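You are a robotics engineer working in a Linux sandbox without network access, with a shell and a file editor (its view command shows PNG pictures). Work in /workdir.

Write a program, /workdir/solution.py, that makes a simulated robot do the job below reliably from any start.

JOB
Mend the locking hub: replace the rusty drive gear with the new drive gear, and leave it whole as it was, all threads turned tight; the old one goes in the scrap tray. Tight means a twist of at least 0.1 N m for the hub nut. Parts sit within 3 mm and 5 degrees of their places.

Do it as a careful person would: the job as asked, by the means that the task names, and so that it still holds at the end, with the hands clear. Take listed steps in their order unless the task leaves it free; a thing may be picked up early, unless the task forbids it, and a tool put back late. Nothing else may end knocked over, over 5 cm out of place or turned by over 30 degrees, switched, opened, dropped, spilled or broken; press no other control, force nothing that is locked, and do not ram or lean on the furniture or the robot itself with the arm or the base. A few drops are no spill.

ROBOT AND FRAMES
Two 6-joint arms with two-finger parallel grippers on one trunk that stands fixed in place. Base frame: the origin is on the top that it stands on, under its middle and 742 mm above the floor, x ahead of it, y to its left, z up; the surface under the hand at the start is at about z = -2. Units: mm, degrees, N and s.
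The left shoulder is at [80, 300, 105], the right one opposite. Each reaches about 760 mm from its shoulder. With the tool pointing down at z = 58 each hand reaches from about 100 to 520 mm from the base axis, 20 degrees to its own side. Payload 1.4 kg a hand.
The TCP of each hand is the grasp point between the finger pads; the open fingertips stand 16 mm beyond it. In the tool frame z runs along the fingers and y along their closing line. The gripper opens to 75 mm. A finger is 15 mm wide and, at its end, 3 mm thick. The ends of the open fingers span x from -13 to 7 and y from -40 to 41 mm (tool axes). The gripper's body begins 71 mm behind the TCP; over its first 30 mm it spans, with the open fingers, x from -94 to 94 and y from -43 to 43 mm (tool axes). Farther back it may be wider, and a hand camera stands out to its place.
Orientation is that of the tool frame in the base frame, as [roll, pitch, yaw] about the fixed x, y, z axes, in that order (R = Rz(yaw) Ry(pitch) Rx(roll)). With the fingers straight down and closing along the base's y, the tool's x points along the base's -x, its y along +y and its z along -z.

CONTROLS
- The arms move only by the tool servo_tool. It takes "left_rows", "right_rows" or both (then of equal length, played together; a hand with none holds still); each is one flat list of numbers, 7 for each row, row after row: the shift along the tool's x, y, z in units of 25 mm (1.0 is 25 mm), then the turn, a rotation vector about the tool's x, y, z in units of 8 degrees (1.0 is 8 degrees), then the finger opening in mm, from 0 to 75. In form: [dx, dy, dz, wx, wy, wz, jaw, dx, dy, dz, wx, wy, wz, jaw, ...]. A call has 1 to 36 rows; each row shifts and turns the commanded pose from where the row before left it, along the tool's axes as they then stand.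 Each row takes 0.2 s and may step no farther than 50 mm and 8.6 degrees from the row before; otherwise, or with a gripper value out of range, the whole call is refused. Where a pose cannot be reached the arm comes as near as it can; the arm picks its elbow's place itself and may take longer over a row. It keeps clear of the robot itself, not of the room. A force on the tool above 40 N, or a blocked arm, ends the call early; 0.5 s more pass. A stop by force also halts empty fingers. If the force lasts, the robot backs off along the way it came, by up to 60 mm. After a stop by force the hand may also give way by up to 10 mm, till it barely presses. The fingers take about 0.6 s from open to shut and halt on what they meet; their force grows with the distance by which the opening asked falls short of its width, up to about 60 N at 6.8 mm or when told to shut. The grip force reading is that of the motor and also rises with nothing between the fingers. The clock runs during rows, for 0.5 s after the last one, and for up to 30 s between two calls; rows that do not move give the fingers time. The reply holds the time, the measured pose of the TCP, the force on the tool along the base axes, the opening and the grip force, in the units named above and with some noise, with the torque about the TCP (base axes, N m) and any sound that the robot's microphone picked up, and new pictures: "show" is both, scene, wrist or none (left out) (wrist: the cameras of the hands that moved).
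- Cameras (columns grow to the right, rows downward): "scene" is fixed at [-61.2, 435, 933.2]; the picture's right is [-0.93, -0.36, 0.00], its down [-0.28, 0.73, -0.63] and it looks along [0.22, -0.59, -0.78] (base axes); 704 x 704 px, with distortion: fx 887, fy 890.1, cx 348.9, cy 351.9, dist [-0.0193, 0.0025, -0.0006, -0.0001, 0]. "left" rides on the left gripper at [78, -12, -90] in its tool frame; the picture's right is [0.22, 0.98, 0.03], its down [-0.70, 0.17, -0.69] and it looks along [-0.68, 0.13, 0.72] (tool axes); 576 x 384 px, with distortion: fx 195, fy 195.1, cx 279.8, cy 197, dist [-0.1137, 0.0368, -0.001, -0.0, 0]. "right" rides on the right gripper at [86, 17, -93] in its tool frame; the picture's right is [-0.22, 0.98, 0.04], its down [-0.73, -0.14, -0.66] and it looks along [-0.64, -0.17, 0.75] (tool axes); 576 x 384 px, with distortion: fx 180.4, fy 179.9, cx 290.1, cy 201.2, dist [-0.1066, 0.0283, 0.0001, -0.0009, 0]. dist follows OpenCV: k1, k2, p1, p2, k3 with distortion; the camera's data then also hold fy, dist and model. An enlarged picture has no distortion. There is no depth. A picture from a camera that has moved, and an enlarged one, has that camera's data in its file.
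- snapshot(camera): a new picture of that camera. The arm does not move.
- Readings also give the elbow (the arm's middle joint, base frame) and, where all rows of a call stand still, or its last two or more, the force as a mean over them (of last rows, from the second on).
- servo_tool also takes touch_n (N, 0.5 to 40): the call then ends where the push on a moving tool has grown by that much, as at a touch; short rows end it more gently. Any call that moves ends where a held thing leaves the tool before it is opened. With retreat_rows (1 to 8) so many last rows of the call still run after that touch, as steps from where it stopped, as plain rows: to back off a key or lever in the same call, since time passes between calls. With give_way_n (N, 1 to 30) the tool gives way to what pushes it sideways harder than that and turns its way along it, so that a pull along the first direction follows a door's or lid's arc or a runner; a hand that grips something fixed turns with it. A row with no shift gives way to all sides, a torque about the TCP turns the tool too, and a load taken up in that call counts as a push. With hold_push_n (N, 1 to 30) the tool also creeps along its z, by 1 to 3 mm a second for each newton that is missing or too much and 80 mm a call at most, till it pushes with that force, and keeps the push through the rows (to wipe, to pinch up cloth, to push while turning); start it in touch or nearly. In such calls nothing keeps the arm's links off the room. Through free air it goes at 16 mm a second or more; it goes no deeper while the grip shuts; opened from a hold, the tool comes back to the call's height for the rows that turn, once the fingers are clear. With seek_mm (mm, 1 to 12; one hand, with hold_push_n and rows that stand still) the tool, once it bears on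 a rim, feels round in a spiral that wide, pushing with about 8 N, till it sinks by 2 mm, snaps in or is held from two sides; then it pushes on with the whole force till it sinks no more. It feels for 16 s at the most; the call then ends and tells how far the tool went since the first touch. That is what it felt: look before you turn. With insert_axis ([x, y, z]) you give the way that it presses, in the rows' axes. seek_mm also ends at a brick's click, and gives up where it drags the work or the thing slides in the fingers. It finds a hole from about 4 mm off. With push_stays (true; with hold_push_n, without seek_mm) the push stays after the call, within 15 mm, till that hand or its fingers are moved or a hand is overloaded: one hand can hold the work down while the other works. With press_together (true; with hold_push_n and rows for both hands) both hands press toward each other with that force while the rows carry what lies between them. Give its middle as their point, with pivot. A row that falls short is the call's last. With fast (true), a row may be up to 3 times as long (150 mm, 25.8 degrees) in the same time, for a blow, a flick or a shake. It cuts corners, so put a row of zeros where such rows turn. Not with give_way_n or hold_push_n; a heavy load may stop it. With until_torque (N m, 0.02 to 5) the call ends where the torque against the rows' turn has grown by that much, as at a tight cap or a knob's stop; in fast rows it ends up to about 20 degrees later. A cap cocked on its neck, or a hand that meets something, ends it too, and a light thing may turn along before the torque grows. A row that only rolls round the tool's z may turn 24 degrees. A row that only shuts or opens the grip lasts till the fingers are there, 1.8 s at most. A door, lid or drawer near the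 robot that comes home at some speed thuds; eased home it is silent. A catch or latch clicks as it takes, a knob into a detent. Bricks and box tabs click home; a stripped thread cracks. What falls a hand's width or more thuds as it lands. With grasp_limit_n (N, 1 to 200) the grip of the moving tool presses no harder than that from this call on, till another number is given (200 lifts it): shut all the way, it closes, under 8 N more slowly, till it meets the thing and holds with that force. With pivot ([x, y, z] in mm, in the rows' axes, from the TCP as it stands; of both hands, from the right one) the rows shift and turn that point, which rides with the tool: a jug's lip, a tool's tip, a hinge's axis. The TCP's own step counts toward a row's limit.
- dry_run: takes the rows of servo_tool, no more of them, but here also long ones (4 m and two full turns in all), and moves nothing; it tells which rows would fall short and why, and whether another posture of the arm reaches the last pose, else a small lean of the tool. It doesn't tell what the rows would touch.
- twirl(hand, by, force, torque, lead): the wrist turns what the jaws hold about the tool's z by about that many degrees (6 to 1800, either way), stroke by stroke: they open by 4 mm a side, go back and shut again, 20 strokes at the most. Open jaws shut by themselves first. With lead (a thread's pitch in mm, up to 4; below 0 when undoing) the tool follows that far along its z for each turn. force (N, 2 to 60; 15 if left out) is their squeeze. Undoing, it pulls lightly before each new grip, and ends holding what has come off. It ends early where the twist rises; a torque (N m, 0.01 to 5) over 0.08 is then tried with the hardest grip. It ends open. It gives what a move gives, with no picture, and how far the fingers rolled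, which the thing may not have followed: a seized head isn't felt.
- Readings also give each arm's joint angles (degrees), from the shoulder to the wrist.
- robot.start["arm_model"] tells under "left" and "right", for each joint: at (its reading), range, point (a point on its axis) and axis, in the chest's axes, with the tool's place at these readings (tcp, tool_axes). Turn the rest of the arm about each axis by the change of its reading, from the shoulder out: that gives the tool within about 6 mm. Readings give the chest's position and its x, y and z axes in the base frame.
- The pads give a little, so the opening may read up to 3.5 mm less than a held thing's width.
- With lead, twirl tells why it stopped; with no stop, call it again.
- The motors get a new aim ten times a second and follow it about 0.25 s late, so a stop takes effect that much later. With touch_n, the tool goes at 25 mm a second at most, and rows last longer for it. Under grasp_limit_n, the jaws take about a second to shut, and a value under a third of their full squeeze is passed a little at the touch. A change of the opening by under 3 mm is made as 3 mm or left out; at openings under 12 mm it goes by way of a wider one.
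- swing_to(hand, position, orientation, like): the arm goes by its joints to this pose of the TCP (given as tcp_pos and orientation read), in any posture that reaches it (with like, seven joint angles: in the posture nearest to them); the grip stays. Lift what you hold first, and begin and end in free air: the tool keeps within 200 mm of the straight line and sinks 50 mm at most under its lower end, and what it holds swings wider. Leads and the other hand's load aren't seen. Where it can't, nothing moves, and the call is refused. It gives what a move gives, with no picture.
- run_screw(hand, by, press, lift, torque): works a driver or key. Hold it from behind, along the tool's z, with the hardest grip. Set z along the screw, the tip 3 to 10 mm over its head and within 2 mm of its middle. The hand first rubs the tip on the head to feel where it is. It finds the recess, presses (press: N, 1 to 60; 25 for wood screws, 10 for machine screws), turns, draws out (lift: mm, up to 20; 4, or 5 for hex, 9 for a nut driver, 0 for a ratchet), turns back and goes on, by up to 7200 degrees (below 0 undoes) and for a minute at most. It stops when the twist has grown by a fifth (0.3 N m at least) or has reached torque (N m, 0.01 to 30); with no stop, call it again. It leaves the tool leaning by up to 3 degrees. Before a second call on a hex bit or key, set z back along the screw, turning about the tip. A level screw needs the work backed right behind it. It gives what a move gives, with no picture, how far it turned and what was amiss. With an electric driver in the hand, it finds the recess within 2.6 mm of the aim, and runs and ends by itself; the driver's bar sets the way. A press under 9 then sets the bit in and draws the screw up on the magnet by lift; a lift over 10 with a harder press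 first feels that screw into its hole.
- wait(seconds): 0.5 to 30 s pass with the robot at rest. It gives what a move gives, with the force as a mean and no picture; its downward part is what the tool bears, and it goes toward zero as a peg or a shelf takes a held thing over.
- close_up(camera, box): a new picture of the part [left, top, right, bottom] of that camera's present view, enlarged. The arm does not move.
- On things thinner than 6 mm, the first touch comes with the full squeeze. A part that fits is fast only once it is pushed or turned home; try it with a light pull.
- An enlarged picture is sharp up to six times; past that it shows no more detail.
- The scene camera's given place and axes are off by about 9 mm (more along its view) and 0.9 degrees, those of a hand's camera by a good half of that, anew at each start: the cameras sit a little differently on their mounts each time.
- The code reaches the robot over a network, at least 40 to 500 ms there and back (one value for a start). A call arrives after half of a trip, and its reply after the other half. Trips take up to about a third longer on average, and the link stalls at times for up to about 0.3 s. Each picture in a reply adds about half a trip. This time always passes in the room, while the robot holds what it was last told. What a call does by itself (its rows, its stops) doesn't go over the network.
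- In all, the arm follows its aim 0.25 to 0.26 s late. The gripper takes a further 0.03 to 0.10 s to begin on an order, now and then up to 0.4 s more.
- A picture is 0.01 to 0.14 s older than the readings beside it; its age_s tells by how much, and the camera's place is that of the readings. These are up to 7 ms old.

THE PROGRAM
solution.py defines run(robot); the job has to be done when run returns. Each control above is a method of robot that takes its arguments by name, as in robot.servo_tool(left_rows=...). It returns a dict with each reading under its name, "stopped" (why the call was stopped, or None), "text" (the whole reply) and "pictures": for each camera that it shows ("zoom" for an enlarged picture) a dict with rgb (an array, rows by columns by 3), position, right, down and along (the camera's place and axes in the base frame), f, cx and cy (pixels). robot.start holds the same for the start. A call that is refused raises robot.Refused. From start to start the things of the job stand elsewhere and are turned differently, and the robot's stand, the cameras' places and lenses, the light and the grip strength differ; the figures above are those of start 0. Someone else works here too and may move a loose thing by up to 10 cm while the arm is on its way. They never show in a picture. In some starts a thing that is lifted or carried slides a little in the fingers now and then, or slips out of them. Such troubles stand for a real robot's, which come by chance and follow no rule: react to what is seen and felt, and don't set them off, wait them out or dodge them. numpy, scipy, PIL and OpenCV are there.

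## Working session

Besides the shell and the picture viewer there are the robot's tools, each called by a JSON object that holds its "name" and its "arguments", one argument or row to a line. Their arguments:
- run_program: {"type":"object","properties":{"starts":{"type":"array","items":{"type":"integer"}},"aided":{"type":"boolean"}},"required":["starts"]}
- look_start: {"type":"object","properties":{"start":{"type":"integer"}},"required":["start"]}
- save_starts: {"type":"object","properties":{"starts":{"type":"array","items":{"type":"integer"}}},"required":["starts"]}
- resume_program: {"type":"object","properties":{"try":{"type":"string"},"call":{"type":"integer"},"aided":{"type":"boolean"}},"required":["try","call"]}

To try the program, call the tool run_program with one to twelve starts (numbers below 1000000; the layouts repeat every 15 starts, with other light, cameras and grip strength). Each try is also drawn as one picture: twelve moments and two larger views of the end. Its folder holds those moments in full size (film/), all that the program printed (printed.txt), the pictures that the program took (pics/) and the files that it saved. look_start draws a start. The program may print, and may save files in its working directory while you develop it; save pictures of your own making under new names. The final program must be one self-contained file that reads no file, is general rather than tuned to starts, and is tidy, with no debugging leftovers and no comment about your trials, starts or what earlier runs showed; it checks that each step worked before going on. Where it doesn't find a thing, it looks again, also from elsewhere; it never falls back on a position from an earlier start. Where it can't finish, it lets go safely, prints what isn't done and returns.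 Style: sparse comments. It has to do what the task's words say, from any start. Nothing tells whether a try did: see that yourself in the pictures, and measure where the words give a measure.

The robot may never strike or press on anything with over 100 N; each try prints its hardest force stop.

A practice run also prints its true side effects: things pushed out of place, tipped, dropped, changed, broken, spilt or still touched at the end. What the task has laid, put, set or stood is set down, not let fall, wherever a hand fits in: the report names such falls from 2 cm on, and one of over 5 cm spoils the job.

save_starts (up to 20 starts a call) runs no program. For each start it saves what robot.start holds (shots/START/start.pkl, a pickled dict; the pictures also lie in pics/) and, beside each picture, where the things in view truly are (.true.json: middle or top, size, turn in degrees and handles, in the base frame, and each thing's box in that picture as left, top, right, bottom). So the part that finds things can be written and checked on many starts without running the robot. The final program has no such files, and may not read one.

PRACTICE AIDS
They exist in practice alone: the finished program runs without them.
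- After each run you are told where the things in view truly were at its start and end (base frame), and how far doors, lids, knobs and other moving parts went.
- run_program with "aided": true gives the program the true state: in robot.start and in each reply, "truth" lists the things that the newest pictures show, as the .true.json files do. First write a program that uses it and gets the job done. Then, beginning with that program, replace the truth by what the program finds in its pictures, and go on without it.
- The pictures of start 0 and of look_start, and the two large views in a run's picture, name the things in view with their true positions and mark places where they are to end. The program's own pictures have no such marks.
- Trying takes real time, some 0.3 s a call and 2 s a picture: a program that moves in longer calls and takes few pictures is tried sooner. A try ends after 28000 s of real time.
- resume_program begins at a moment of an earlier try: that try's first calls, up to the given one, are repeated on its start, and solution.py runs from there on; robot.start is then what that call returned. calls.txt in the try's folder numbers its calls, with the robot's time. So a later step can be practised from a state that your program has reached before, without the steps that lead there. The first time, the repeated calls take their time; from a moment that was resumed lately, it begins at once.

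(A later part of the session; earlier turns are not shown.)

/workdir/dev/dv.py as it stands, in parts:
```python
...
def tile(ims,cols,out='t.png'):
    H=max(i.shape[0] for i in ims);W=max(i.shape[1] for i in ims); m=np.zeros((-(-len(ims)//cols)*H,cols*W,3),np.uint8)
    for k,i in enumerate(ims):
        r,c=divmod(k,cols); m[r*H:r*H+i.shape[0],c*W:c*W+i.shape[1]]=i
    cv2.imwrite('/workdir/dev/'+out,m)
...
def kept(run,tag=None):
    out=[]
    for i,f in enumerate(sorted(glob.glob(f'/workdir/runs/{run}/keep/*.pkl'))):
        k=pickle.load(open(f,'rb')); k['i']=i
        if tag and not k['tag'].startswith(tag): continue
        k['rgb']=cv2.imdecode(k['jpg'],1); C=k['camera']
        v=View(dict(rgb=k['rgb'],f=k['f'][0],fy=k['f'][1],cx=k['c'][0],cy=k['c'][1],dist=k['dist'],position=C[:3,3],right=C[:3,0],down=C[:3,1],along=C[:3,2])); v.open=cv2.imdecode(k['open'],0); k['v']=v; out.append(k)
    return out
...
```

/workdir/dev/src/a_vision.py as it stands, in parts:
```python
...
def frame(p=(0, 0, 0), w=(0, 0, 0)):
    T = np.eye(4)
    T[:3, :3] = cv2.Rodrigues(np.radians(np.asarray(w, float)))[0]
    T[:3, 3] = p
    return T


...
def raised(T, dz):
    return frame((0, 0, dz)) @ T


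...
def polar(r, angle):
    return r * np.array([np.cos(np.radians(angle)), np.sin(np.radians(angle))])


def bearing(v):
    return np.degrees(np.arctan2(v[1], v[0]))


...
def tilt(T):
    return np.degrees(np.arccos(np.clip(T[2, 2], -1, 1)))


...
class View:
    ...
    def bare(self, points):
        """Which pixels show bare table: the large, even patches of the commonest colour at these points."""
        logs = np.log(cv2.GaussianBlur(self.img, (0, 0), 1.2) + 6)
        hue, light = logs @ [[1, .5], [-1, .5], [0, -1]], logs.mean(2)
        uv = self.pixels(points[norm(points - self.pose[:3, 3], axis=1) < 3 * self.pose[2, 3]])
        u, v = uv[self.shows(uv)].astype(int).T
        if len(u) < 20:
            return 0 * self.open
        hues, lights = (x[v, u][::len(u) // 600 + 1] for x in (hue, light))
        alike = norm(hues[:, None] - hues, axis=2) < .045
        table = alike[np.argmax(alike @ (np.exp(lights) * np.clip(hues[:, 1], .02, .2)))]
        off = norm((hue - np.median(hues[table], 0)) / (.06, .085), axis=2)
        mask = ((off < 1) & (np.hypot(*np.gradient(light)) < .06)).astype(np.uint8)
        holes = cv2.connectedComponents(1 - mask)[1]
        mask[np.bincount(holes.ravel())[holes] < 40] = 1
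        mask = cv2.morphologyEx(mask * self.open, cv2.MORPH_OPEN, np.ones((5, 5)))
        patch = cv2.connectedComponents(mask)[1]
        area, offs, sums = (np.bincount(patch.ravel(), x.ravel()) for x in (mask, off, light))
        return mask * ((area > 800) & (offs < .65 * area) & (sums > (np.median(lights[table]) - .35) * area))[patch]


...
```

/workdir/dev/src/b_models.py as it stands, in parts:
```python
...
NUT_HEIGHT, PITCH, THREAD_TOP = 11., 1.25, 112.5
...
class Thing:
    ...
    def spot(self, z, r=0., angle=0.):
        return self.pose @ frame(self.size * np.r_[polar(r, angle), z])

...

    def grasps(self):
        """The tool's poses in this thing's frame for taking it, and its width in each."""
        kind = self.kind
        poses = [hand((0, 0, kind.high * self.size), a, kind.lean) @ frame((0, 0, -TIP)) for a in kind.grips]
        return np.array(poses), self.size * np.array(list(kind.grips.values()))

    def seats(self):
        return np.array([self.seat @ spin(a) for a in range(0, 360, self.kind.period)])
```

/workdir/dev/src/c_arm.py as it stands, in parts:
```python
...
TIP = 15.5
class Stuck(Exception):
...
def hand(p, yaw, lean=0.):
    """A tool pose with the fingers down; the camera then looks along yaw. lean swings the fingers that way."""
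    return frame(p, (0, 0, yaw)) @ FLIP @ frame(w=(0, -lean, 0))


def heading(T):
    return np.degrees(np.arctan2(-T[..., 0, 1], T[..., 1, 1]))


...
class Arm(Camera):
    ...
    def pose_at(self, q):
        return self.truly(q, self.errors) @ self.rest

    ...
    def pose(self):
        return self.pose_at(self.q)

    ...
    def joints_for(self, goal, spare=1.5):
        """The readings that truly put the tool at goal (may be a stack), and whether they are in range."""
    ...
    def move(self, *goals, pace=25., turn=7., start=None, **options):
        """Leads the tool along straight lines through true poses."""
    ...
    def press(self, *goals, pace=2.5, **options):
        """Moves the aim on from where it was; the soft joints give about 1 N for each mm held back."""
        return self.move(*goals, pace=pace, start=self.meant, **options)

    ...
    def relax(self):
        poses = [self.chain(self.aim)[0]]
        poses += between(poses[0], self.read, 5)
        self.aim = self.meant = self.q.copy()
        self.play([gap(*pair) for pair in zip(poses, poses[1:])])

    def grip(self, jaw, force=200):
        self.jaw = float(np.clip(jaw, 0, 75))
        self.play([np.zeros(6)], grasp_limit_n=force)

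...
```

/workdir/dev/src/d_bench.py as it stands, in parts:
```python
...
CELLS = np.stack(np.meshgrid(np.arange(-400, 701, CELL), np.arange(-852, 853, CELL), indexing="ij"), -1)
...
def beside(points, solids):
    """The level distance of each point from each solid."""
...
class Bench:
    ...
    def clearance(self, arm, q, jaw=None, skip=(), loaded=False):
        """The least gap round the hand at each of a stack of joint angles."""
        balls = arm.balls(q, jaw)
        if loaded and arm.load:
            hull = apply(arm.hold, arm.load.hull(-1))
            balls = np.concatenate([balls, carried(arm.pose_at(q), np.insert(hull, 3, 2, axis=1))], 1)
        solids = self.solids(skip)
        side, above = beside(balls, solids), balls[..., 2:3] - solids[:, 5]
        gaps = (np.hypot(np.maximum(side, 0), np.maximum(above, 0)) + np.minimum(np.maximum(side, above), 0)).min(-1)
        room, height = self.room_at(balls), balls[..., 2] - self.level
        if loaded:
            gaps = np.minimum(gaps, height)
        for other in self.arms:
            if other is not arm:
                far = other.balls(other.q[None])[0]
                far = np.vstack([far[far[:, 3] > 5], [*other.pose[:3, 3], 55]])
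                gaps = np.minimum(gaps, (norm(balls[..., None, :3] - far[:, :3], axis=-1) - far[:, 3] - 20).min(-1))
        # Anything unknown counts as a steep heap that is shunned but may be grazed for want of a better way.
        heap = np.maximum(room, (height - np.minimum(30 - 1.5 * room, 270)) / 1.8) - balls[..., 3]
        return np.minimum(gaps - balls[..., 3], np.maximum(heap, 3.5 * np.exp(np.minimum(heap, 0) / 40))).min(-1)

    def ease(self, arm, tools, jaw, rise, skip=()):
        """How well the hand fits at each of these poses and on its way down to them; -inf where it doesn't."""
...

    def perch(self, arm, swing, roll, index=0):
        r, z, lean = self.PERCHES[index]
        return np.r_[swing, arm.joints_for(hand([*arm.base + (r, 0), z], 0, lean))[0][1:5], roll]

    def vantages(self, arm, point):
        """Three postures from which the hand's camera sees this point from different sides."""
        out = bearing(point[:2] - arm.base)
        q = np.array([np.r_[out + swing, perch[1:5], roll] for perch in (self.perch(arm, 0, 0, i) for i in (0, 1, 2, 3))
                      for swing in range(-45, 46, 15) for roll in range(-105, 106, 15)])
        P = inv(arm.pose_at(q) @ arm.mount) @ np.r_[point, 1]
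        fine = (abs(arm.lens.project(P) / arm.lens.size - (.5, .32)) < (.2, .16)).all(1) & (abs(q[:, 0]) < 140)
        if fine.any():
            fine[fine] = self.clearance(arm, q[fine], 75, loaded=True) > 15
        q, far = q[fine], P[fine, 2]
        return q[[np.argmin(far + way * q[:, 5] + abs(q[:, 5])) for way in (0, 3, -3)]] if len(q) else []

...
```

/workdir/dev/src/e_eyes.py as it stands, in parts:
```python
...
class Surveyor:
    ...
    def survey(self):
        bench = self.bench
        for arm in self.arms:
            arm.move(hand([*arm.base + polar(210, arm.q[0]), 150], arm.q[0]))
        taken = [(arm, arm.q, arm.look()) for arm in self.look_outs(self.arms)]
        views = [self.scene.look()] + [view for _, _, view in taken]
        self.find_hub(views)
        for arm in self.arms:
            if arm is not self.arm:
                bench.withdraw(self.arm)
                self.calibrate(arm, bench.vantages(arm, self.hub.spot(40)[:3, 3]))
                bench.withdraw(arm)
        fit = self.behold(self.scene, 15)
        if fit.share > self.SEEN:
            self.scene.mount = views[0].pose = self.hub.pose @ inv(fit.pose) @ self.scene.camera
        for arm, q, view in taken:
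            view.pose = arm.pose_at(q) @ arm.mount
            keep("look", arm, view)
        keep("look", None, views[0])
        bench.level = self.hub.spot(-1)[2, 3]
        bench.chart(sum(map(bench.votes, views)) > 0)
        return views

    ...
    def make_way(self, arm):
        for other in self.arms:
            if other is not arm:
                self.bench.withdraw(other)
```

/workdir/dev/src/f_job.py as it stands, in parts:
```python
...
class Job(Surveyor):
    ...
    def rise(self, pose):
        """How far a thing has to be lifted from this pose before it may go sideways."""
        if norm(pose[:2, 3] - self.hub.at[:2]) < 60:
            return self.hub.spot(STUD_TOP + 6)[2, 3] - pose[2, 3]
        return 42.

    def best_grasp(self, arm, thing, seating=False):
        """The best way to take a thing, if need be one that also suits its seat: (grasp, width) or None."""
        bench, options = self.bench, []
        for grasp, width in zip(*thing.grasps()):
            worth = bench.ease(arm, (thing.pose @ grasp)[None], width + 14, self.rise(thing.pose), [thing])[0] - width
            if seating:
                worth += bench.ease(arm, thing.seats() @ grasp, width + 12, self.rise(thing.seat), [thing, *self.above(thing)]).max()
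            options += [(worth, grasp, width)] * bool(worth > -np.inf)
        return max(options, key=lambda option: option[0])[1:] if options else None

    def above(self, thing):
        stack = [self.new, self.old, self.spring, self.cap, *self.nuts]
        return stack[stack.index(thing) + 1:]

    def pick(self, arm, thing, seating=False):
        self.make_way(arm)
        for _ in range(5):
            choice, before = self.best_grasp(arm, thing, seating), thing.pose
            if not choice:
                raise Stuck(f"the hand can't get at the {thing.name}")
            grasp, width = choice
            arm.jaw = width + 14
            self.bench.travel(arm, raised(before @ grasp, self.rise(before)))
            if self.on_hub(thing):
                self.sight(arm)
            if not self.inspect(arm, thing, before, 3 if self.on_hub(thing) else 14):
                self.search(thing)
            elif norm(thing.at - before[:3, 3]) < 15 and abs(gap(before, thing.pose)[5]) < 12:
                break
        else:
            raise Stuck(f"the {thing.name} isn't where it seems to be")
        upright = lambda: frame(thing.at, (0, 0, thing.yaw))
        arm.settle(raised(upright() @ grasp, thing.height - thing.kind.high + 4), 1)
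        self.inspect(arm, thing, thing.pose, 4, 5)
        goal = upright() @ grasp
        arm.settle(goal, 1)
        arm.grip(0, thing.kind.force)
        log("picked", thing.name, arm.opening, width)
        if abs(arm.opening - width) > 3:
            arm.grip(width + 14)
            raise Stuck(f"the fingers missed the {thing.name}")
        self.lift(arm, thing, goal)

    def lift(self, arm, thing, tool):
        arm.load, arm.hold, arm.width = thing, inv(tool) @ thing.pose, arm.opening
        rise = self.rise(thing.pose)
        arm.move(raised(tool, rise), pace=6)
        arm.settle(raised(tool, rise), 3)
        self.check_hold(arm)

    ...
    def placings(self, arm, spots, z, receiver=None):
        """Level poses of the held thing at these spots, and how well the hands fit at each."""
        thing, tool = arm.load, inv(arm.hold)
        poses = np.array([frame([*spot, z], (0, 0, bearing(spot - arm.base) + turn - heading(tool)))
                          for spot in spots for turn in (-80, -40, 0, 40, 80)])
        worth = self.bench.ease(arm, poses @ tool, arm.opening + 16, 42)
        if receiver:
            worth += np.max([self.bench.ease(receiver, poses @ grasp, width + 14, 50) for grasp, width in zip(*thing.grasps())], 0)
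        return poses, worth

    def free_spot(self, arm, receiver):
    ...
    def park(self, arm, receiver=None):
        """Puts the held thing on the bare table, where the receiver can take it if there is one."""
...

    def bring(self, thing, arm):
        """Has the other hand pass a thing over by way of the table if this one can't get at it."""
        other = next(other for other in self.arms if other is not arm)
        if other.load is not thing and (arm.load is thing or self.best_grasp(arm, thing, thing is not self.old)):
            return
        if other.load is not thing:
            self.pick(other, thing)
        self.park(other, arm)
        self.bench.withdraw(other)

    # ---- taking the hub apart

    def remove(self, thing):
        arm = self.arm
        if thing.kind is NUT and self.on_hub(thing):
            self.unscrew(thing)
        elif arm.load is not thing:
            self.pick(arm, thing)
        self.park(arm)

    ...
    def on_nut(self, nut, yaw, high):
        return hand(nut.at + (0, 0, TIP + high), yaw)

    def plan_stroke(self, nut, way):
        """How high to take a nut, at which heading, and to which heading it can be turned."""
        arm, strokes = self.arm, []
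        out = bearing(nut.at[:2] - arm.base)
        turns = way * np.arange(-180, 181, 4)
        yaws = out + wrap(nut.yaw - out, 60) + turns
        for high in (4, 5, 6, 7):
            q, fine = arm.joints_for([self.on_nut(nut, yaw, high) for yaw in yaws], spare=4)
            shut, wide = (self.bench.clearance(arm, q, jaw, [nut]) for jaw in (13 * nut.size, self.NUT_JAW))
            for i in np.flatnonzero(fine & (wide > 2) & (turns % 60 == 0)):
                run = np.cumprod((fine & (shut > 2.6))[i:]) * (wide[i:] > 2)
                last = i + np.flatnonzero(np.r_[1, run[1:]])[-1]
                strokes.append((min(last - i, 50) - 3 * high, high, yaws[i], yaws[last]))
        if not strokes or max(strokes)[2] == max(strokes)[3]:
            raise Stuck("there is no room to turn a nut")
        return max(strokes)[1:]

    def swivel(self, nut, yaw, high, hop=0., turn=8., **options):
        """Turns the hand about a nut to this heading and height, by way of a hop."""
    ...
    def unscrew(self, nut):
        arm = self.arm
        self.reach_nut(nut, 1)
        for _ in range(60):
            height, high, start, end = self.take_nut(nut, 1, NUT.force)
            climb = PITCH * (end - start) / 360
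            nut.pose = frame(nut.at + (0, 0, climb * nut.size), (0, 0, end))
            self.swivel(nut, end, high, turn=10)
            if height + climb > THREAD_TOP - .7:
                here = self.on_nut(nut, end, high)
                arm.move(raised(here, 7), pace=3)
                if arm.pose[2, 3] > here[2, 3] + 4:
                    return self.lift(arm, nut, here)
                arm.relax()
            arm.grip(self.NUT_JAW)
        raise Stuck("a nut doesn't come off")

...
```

```bash
cd /workdir/runs && for s in 0 3 10; do echo "## $s"; grep -v '^ ' 015_start$s/log.txt | grep -v '^fingers' | sed -n '13,27p' | cut -c1-150; done; grep '^stroke' 015_start10/log.txt | sed -n '5,9p;50,53p'; cd ../dev; cat > vmap.py <<'E'
from dv import *
ims=[]
for run in sys.argv[1:]:
    k=kept(run,'map')[0]; r=k['room']; im=np.zeros(r.shape+(3,),np.uint8); im[r>0]=200; im[...,2]=np.where(r<0,np.clip(60-r*2,0,255),im[...,2])
    im[(abs(beside(CELLS,k['solids']))<2).any(-1)]=(255,0,0); im=cv2.resize(im[40:240,40:-40][::-1,::-1],None,fx=1.4,fy=1.4); cv2.putText(im,run,(4,16),0,.5,(0,255,255)); ims.append(im)
tile(ims,min(4,len(ims)))
E
python3 vmap.py 015_start{0,3,10}
```

```text
## 0
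=== step 1 begins after call 51 cpu 16
=== step 2 begins after call 51 cpu 16
behold right 0.9 0.9 [-1.2  -0.57 -0.25 -0.07  0.17 -0.01]
inspect nut right 0.71 [ 0.06  0.03  2.02  0.03  0.04 -6.24]
inspect nut right 0.63 [ 0.19 -0.51  0.48 -0.    0.01  0.13]
stroke 106.61 4 -10.68 13.19 11.5 ('T', [211.0, -169.0, 106.0], -41.0, 0)
TROUBLE there is no room to turn a nut 18 ['remove', 'unscrew', 'take_nut', 'plan_stroke']
TROUBLE there is no room to turn a nut 18 ['remove', 'unscrew', 'reach_nut', 'plan_stroke']
TROUBLE there is no room to turn a nut 18 ['remove', 'unscrew', 'reach_nut', 'plan_stroke']
Traceback (most recent call last):
<run_path>.Stuck: there is no room to turn a nut

## 3
=== step 1 begins after call 51 cpu 17
TROUBLE the hand can't get at the new gear 12 ['bring', 'pick']
TROUBLE the hand can't get at the new gear 12 ['bring', 'pick']
TROUBLE the hand can't get at the new gear 12 ['bring', 'pick']
Traceback (most recent call last):
<run_path>.Stuck: the hand can't get at the new gear

## 10
refit [113.6   89.71  -3.34] 166.47 102.1 7.88
behold right 0.86 0.85 [-2.03 -0.96  0.35 -0.29 -0.12 -0.15]
refit [114.41  88.8   -2.84] 166.62 101.9 8.15
behold scene 0.56 0.48 [ 25.09 -30.25  -5.58  -1.01  -0.45   2.06]
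tray [263.41 341.65  -3.86] 75.96 [144.55 186.27]
inspect new gear scene 0.24 [-4.27 -3.68 -0.8   0.95 -1.25 12.24]
inspect new gear scene 0.23 [-3.59 -2.73  0.03  0.96 -1.28 12.2 ]
inspect new gear scene 0.1 [-0.62  1.2  -2.67  0.04 -0.08 -2.64]
inspect new gear left 0.1 [-1.31  0.72  1.35 -0.21  0.19 29.39]
inspect new gear left 0.57 [ 2.4  -1.68 -4.06  0.39  0.61 12.12]
=== step 1 begins after call 73 cpu 23
=== step 2 begins after call 73 cpu 23
behold left 0.73 0.72 [ 2.07  0.13  0.22  0.08 -0.14 -0.21]
inspect nut left 0.63 [ -0.01  -0.09   1.2   -0.     0.13 -28.83]
inspect nut left 0.6 [ 0.18 -0.72  0.22 -0.03 -0.08  0.43]
stroke 105.43 4 -46.22 13.79 12.5 ('T', [73.0, 95.0, 110.0], 106.0, 0)
stroke 106.3 4 -46.76 13.79 12.5 ('T', [73.0, 95.0, 110.0], 166.0, 0)
stroke 106.55 4 -47.19 13.79 12.5 ('T', [73.0, 95.0, 111.0], -135.0, 0)
stroke 106.21 4 -46.56 13.79 12.7 ('T', [73.0, 95.0, 111.0], -74.0, 0)
stroke 106.55 4 -46.22 13.79 12.5 ('T', [73.0, 95.0, 111.0], -14.0, 0)
stroke 110.82 4 -46.62 13.79 12.5 ('T', [72.0, 94.0, 115.0], -74.0, 0)
stroke 110.2 4 -46.64 13.79 12.5 ('T', [72.0, 95.0, 115.0], -14.0, 0)
stroke 110.41 4 -46.98 13.79 12.5 ('T', [72.0, 94.0, 115.0], 46.0, 0)
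stroke 110.43 4 -46.29 13.79 12.5 ('T', [72.0, 94.0, 115.0], 106.0, 0)
```

View /workdir/dev/t.png

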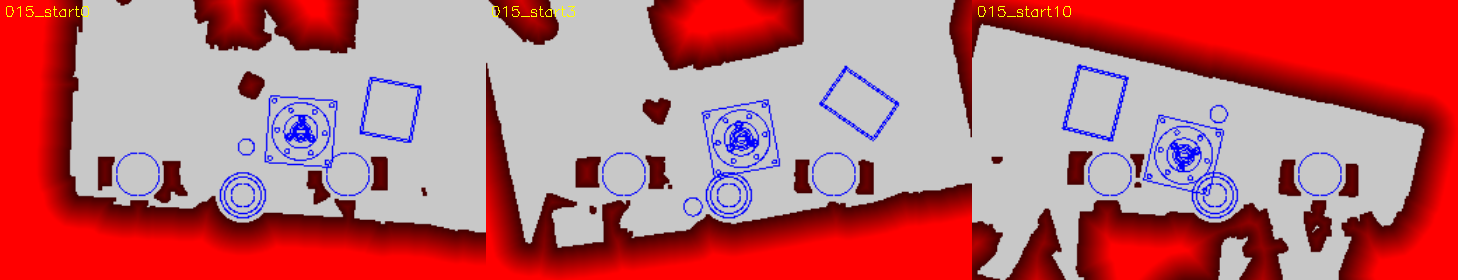

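```bash
cd /workdir/dev && cat > ed.py <<'E'
import glob
def sub(a,b,n=1):
    hits=[p for p in sorted(glob.glob('/workdir/dev/src/*.py')) if a in open(p).read()]
    assert len(hits)==1,(len(hits),a[:70])
    s=open(hits[0]).read(); assert n==0 or s.count(a)==n,(s.count(a),a[:70]); open(hits[0],'w').write(s.replace(a,b))
def span(a,b,new):
    hits=[p for p in sorted(glob.glob('/workdir/dev/src/*.py')) if a in open(p).read()]
    assert len(hits)==1,(len(hits),a[:70])
    s=open(hits[0]).read(); i=s.index(a); j=s.index(b,i+1) if b else len(s); open(hits[0],'w').write(s[:i]+new+s[j:])
E
cat >> dv.py <<'E'
def state(run,i):
    class U(pickle.Unpickler):
        def persistent_load(s,n): return globals().get(n)
    return U(open(f'/workdir/runs/{run}/state{i}.pkl','rb')).load()[1]
log=keep=lambda *a,**k:None
E
python3 - <<'E'
from ed import *
sub("3.5 * np.exp(np.minimum(heap, 0) / 40)","1 + 2.5 * np.exp(np.minimum(heap, 0) / 40)")
sub("for jaw in (13 * nut.size, self.NUT_JAW))","for jaw in (15 * nut.size, self.NUT_JAW))")
sub('''        return mask * ((area > 800) & (offs < .65 * area) & (sums > (np.median(lights[table]) - .35) * area))[patch]''',
'''        sure = (area > 800) & (np.bincount(patch[v, u], minlength=len(area)) > 10)
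        return mask * (sure & (offs < .65 * area) & (sums > (np.median(lights[table]) - .35) * area))[patch]''')
span('''            climb = PITCH * (end - start) / 360
            nut.pose''','''        raise Stuck("a nut doesn't come off")''','''            nut.pose = frame(nut.at + (0, 0, nut.size * PITCH * (end - start) / 360), (0, 0, end))
            self.swivel(nut, end, high + 5, turn=10)
            here = self.on_nut(nut, end, high)
            if arm.pose[2, 3] > here[2, 3] + 2.5:
                arm.press(raised(here, 9))
                if arm.pose[2, 3] > here[2, 3] + 6:
                    nut.seat = raised(nut.pose, -.3)
                    return self.lift(arm, nut, here)
                arm.relax()
            arm.grip(self.NUT_JAW)
''')
E
cat > t8.py <<'E'
from dv import *
for st,i in((0,2),(3,1),(10,2)):
    j=state(f'015_start{st}',i); t=time.time()
    print(st,[np.round(j.plan_stroke(n,w)) for n in j.nuts for w in(1,-1)],time.time()-t)
    for a in j.arms: print(a.side,j.best_grasp(a,j.new) is not None,end=' ')
    j.bench.things=[t for t in j.bench.things if t not in j.nuts]
    for th in(j.cap,j.spring,j.old):
        g=j.best_grasp(j.arm,th); print(th.name,g and (heading(g[0]).round(),g[1].round()),end=' '); j.bench.things.remove(th)
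    print()
    if st==3:
        a=j.arms[0]; a.load,a.hold=j.new,inv(j.best_grasp(a,j.new)[0]); a.opening=48; t=time.time(); print(j.free_spot(a,j.arm)[:3,3],time.time()-t)
E
python3 t8.py
```

```text
0 [array([  4., -65., 159.]), array([  4., 115., -85.]), array([  7., -65., 179.]), array([  4., 175.,  -1.]), array([  7., -65., 155.]), array([  7., 115., -65.])] 1.6067194938659668
left True right True cap (np.float64(90.0), np.float64(11.0)) spring (np.float64(-0.0), np.float64(37.0)) rusty gear (np.float64(-0.0), np.float64(44.0)) 
3 [array([  4., -49., 183.]), array([  4., 131., -57.]), array([  4.,  71., 195.]), array([  4., 191.,  35.]), array([  5., -49., 191.]), array([  5., 191., -53.])] 1.3264074325561523
left False right False cap (np.float64(90.0), np.float64(13.0)) spring (np.float64(-0.0), np.float64(42.0)) rusty gear (np.float64(-0.0), np.float64(49.0)) Traceback (most recent call last):
  File "/workdir/dev/t8.py", line 11, in <module>
    a=j.arms[0]; a.load,a.hold=j.new,inv(j.best_grasp(a,j.new)[0]); a.opening=48; t=time.time(); print(j.free_spot(a,j.arm)[:3,3],time.time()-t)
                                         ~~~~~~~~~~~~~~~~~~~~~^^^
TypeError: 'NoneType' object is not subscriptable
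```

```bash
cd /workdir/dev && cat > t9.py <<'E'
from dv import *
j=state('015_start3',1); a=j.arms[0]; print(j.new.at,j.bench.level,tilt(j.new.pose),j.hub.at,j.hub.size)
G=j.new.grasps()[0]; q,f=a.joints_for(j.new.pose@G); print(q,f,j.bench.clearance(a,q,64,[j.new]))
E
python3 t9.py; grep -v '^ ' ../runs/015_start3/log.txt | grep -v ^fingers| sed -n '8,13p'
```

```text
[-33.15 102.82  -3.75] 0.27567361576526106 0.6259272819611461 [161.39 -35.26   1.35] 1.0711804986451083
[[ 105.27  -13.21  140.5    53.01   89.45  124.73]
 [ 118.32  -16.91  142.99   54.09   89.39 -162.22]
 [ 126.38   -8.4   136.55   51.93   89.38  -94.16]
 [ 122.      0.71  128.21   51.21   89.38  -38.54]
 [ 112.42    2.96  125.99   51.27   89.41   11.88]
 [ 104.38   -2.88  131.89   51.29   89.45   63.84]] [False False  True  True  True  True] [ -4.44 -34.87  -0.11  -3.95 -30.27 -36.61]
behold right 0.82 0.8 [-1.57  0.31 -0.56  0.11  0.11  0.16]
refit [161.39 -35.26   1.35] 10.62 107.1 5.02
behold scene 0.64 0.64 [ 3.    3.66  5.78  0.3  -0.08 -1.03]
tray [ 261.24 -373.32    0.28] 55.3 [185.94 129.53]
inspect new gear scene 0.38 [ 1.85 -2.18 -4.03  0.51  0.37 19.45]
=== step 1 begins after call 51 cpu 17
```

```bash
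cd /workdir/dev && python3 - <<'E'
from ed import *
span('''    def perch(self''','''        P = inv(arm.pose_at(q)''','''    def perch(self, arm, out, roll, index=0):
        r, z, lean = self.PERCHES[index]
        return np.r_[arm.joints_for(hand([*arm.base + polar(r, out), z], out, lean))[0][:5], roll]

    def vantages(self, arm, point):
        """Three postures from which the hand's camera sees this point from different sides."""
        out = bearing(point[:2] - arm.base)
        perches = [self.perch(arm, out + swing, 0, i)[:5] for i in range(4) for swing in range(-45, 46, 15)]
        q = np.array([np.r_[perch, roll] for perch in perches for roll in range(-105, 106, 15)])
''')
sub('''            arm.move(hand([*arm.base + polar(210, arm.q[0]), 150], arm.q[0]))''','''            out = bearing(arm.pose[:2, 3] - arm.base)
            arm.move(hand([*arm.base + polar(210, out), 150], out))''')
span('''    def grasps(self''','''    def seats(self''','''    def grasps(self):
        """The tool's poses in this thing's frame for taking it, each with its width and its merit."""
        kind = self.kind
        return [(hand((0, 0, kind.high * self.size), a, lean) @ frame((0, 0, -TIP)), width * self.size, -width - lean)
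                for a, width in kind.grips.items() for lean in (kind.lean, 25)]

''')
span('''    def best_grasp(self''','''    def above(self''','''    def best_grasp(self, arm, thing, seating=False):
        """The best way to take a thing, if need be one that also suits its seat: (worth, grasp, width)."""
        bench, options = self.bench, []
        for grasp, width, worth in thing.grasps():
            worth += bench.ease(arm, (thing.pose @ grasp)[None], width + 14, self.rise(thing.pose), [thing])[0]
            if seating and worth > -np.inf:
                worth += bench.ease(arm, thing.seats() @ grasp, width + 12, self.rise(thing.seat), [thing, *self.above(thing)]).max()
            options.append((worth, grasp, width))
        return max(options, key=lambda option: option[0])

''')
sub('''            choice, before = self.best_grasp(arm, thing, seating), thing.pose
            if not choice:
                raise Stuck(f"the hand can't get at the {thing.name}")
            grasp, width = choice
''','''            (worth, grasp, width), before = self.best_grasp(arm, thing, seating), thing.pose
            if worth == -np.inf:
                raise Stuck(f"the hand can't get at the {thing.name}")
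''')
sub("for grasp, width in zip(*thing.grasps())], 0)","for grasp, width, _ in thing.grasps()[::2]], 0)")
span('''    def bring(self''','''    # ---- taking the hub apart''','''    def bring(self, thing, arm):
        """Moves a thing to another place on the table if this hand can't take it where it is."""
        carrier = next((other for other in self.arms if other.load), None)
        if carrier is arm or not carrier and self.best_grasp(arm, thing, thing is not self.old)[0] > -np.inf:
            return
        if not carrier:
            carrier = max(self.arms, key=lambda other: self.best_grasp(other, thing)[0])
            self.pick(carrier, thing)
        self.park(carrier, arm)
        self.make_way(arm)

''')
E
cat > t8.py <<'E'
from dv import *
j=state('015_start3',1); a=j.arms[0]; w,g,_=j.best_grasp(a,j.new); print(w,heading(j.new.pose@g),tilt(g))
a.load,a.hold=j.new,inv(g); a.opening=48; t=time.time(); print(j.free_spot(a,j.arm)[:3,3],time.time()-t)
print(j.bench.vantages(a,j.hub.spot(40)[:3,3]),j.bench.vantages(j.arm,j.tray.at))
E
python3 t8.py && ./mk None 99
```

```text
-50.873643951166954 -100.54489971744168 155.0
[308.    24.     0.28] 1.0620923042297363
[[  73.18    8.84   78.47   68.69   89.99    0.  ]
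 [  73.18    8.84   78.47   68.69   89.99 -105.  ]
 [  43.18    2.99   83.46   79.54   89.99  105.  ]] [[  -5.15    2.73   83.63   78.21   90.63   15.  ]
 [   9.73  -14.97   98.14   82.48   90.57 -105.  ]
 [ -49.96  -14.88   98.13   82.46   90.81  105.  ]]
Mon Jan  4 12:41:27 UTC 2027
```

{"name": "run_program", "arguments": {
  "starts": [0,3,10,2],
  "aided": true
}}

```text
start 0: the program ran to its end; ended at 793 s after 414 calls; force stops 0; side effects: lh gear is still touched; picture: runs/016_start0/film.png
truly, at the start (base frame, mm): new drive gear middle [131.0, -8.0, 8.0], turned -134.0 degrees; hub cap middle [184.0, -167.0, 83.0], turned -95.0 degrees; hub nut middle [211.0, -169.0, 106.0], turned -41.0 degrees; hub nut middle [161.0, -134.0, 105.0], turned -137.0 degrees; hub nut middle [156.0, -195.0, 105.0], turned -49.0 degrees; scrap top [239.0, -418.0, 2.0], turned -100.0 degrees; brake cleaner can middle [576.0, 336.0, 91.0], turned -70.0 degrees; leaflet middle [492.0, -107.0, 128.0], turned -90.0 degrees; scrap tray middle [239.0, -418.0, 13.0], turned -100.0 degrees; washer rest middle [306.0, -22.0, 10.0], turned -119.0 degrees; oxygen sensor box middle [787.0, 283.0, 27.0], turned 107.0 degrees
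truly, at the end (base frame, mm): bronze washer middle [374.0, -482.0, 0.0], turned -21.0 degrees; new drive gear middle [175.0, -166.0, 128.0], turned 175.0 degrees; return spring middle [342.0, -161.0, 6.0], turned 16.0 degrees; hub cap middle [224.0, -576.0, 30.0], turned 122.0 degrees; hub nut middle [315.0, -293.0, 3.0], turned -88.0 degrees; hub nut middle [329.0, -232.0, 3.0], turned -96.0 degrees; hub nut middle [148.0, -528.0, 3.0], turned 81.0 degrees; rusty drive gear middle [254.0, -433.0, 12.0], turned -93.0 degrees; scrap top [239.0, -418.0, 2.0], turned -100.0 degrees; washer rest middle [306.0, -22.0, 10.0], turned -119.0 degrees; scrap tray middle [239.0, -418.0, 13.0], turned -100.0 degrees; leaflet middle [492.0, -107.0, 128.0], turned -90.0 degrees; brake cleaner can cap middle [576.0, 336.0, 179.0], turned -70.0 degrees; brake cleaner can middle [576.0, 336.0, 91.0], turned -70.0 degrees
fitting the new gear ld(arm)
    ~~~~~~~~~~~~~~~^^^^^
  File "solution.py", line 1231, in check_hold
    raise Stuck(f"the {thing.name} isn't seen in the fingers")
<run_path>.Stuck: the new gear isn't seen in the fingers

start 3: the program ran to its end; ended at 903 s after 552 calls; force stops 0; side effects: lh gear is still touched; picture: runs/016_start3/film.png
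truly, at the start (base frame, mm): new drive gear middle [-31.0, 105.0, 8.0], turned -101.0 degrees; hub cap middle [173.0, -36.0, 92.0], turned -80.0 degrees; hub nut middle [204.0, -31.0, 117.0], turned 115.0 degrees; hub nut middle [139.0, -7.0, 117.0], turned 3.0 degrees; hub nut middle [151.0, -75.0, 116.0], turned 11.0 degrees; scrap top [267.0, -374.0, 0.0], turned -35.0 degrees; scrap tray middle [267.0, -374.0, 10.0], turned -35.0 degrees; washer rest middle [237.0, 207.0, 10.0], turned -111.0 degrees; brake cleaner can middle [455.0, 524.0, 95.0], turned -26.0 degrees; brake cleaner can cap middle [455.0, 524.0, 188.0], turned -26.0 degrees; leaflet middle [471.0, 7.0, 127.0], turned -76.0 degrees; wheel studs box middle [656.0, -433.0, 21.0], turned -66.0 degrees
truly, at the end (base frame, mm): bronze washer middle [164.0, -38.0, 58.0], turned -80.0 degrees; new drive gear middle [163.0, -36.0, 146.0], turned -170.0 degrees; return spring middle [204.0, -194.0, 5.0], turned -94.0 degrees; hub cap middle [111.0, -595.0, 33.0], turned 101.0 degrees; hub nut middle [280.0, -171.0, 2.0], turned -179.0 degrees; hub nut middle [327.0, -231.0, 2.0], turned 104.0 degrees; hub nut middle [188.0, -517.0, 2.0], turned 88.0 degrees; rusty drive gear middle [261.0, -386.0, 12.0], turned -84.0 degrees; scrap top [267.0, -374.0, 0.0], turned -35.0 degrees; brake cleaner can cap middle [455.0, 524.0, 188.0], turned -26.0 degrees; washer rest middle [237.0, 207.0, 10.0], turned -111.0 degrees; brake cleaner can middle [455.0, 524.0, 95.0], turned -26.0 degrees; leaflet middle [471.0, 7.0, 127.0], turned -76.0 degrees; scrap tray middle [267.0, -374.0, 11.0], turned -35.0 degrees
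fitting the new gear ld(arm)
    ~~~~~~~~~~~~~~~^^^^^
  File "solution.py", line 1231, in check_hold
    raise Stuck(f"the {thing.name} isn't seen in the fingers")
<run_path>.Stuck: the new gear isn't seen in the fingers

start 10: the program ran to its end; ended at 802 s after 497 calls; force stops 0; side effects: lh gear is still touched; picture: runs/016_start10/film.png
truly, at the start (base frame, mm): new drive gear middle [232.0, -7.0, 5.0], turned 75.0 degrees; hub cap middle [101.0, 89.0, 85.0], turned 79.0 degrees; hub nut middle [73.0, 95.0, 109.0], turned -130.0 degrees; hub nut middle [122.0, 52.0, 107.0], turned 79.0 degrees; hub nut middle [135.0, 116.0, 110.0], turned 21.0 degrees; scrap top [247.0, 348.0, -2.0], turned 79.0 degrees; scrap tray middle [247.0, 348.0, 9.0], turned 79.0 degrees
truly, at the end (base frame, mm): bronze washer middle [110.0, 87.0, 53.0], turned 79.0 degrees; new drive gear middle [108.0, 89.0, 135.0], turned -11.0 degrees; return spring middle [141.0, 547.0, 2.0], turned -100.0 degrees; hub cap middle [42.0, 508.0, 29.0], turned -126.0 degrees; hub nut middle [274.0, 199.0, 0.0], turned 66.0 degrees; hub nut middle [268.0, 114.0, 0.0], turned 50.0 degrees; hub nut middle [215.0, 479.0, 0.0], turned 138.0 degrees; rusty drive gear middle [255.0, 338.0, 9.0], turned -168.0 degrees; scrap top [247.0, 348.0, -2.0], turned 79.0 degrees; leaflet middle [-154.0, 171.0, 120.0], turned 89.0 degrees; scrap tray middle [247.0, 348.0, 9.0], turned 79.0 degrees
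fitting the new gear ld(arm)
    ~~~~~~~~~~~~~~~^^^^^
  File "solution.py", line 1231, in check_hold
    raise Stuck(f"the {thing.name} isn't seen in the fingers")
<run_path>.Stuck: the new gear isn't seen in the fingers

start 2: the program ran to its end; ended at 707 s after 353 calls; force stops 0; side effects: none; picture: runs/016_start2/film.png
truly, at the start (base frame, mm): new drive gear middle [160.0, 332.0, 6.0], turned -132.0 degrees; hub cap middle [207.0, 119.0, 87.0], turned -94.0 degrees; hub nut middle [237.0, 117.0, 111.0], turned 12.0 degrees; hub nut middle [182.0, 154.0, 110.0], turned 168.0 degrees; hub nut middle [177.0, 88.0, 110.0], turned 126.0 degrees; scrap top [167.0, -122.0, -1.0], turned -132.0 degrees; washer rest middle [323.0, 320.0, 8.0], turned -101.0 degrees; leaflet middle [479.0, 114.0, 138.0], turned -94.0 degrees; wheel studs box middle [575.0, -390.0, 21.0], turned -93.0 degrees; scrap tray middle [167.0, -122.0, 9.0], turned -132.0 degrees; headlamp bulb box middle [757.0, -342.0, 46.0], turned 135.0 degrees
truly, at the end (base frame, mm): bronze washer middle [199.0, 120.0, 54.0], turned -94.0 degrees; new drive gear middle [160.0, 332.0, 6.0], turned -132.0 degrees; return spring middle [246.0, 538.0, 3.0], turned -39.0 degrees; hub cap middle [356.0, 447.0, 30.0], turned 24.0 degrees; hub nut middle [273.0, 406.0, 1.0], turned -64.0 degrees; rusty drive gear middle [147.0, -101.0, 10.0], turned -136.0 degrees; scrap top [167.0, -122.0, -1.0], turned -132.0 degrees; washer rest middle [323.0, 320.0, 8.0], turned -101.0 degrees; scrap tray middle [167.0, -122.0, 9.0], turned -132.0 degrees; leaflet middle [479.0, 114.0, 138.0], turned -94.0 degrees; wheel studs box middle [575.0, -390.0, 21.0], turned -93.0 degrees
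fitting the new gear (carrier, thing)
    ~~~~~~~~~^^^^^^^^^^^^^^^^
  File "solution.py", line 1197, in pick
    raise Stuck(f"the hand can't get at the {thing.name}")
<run_path>.Stuck: the hand can't get at the new gear
```

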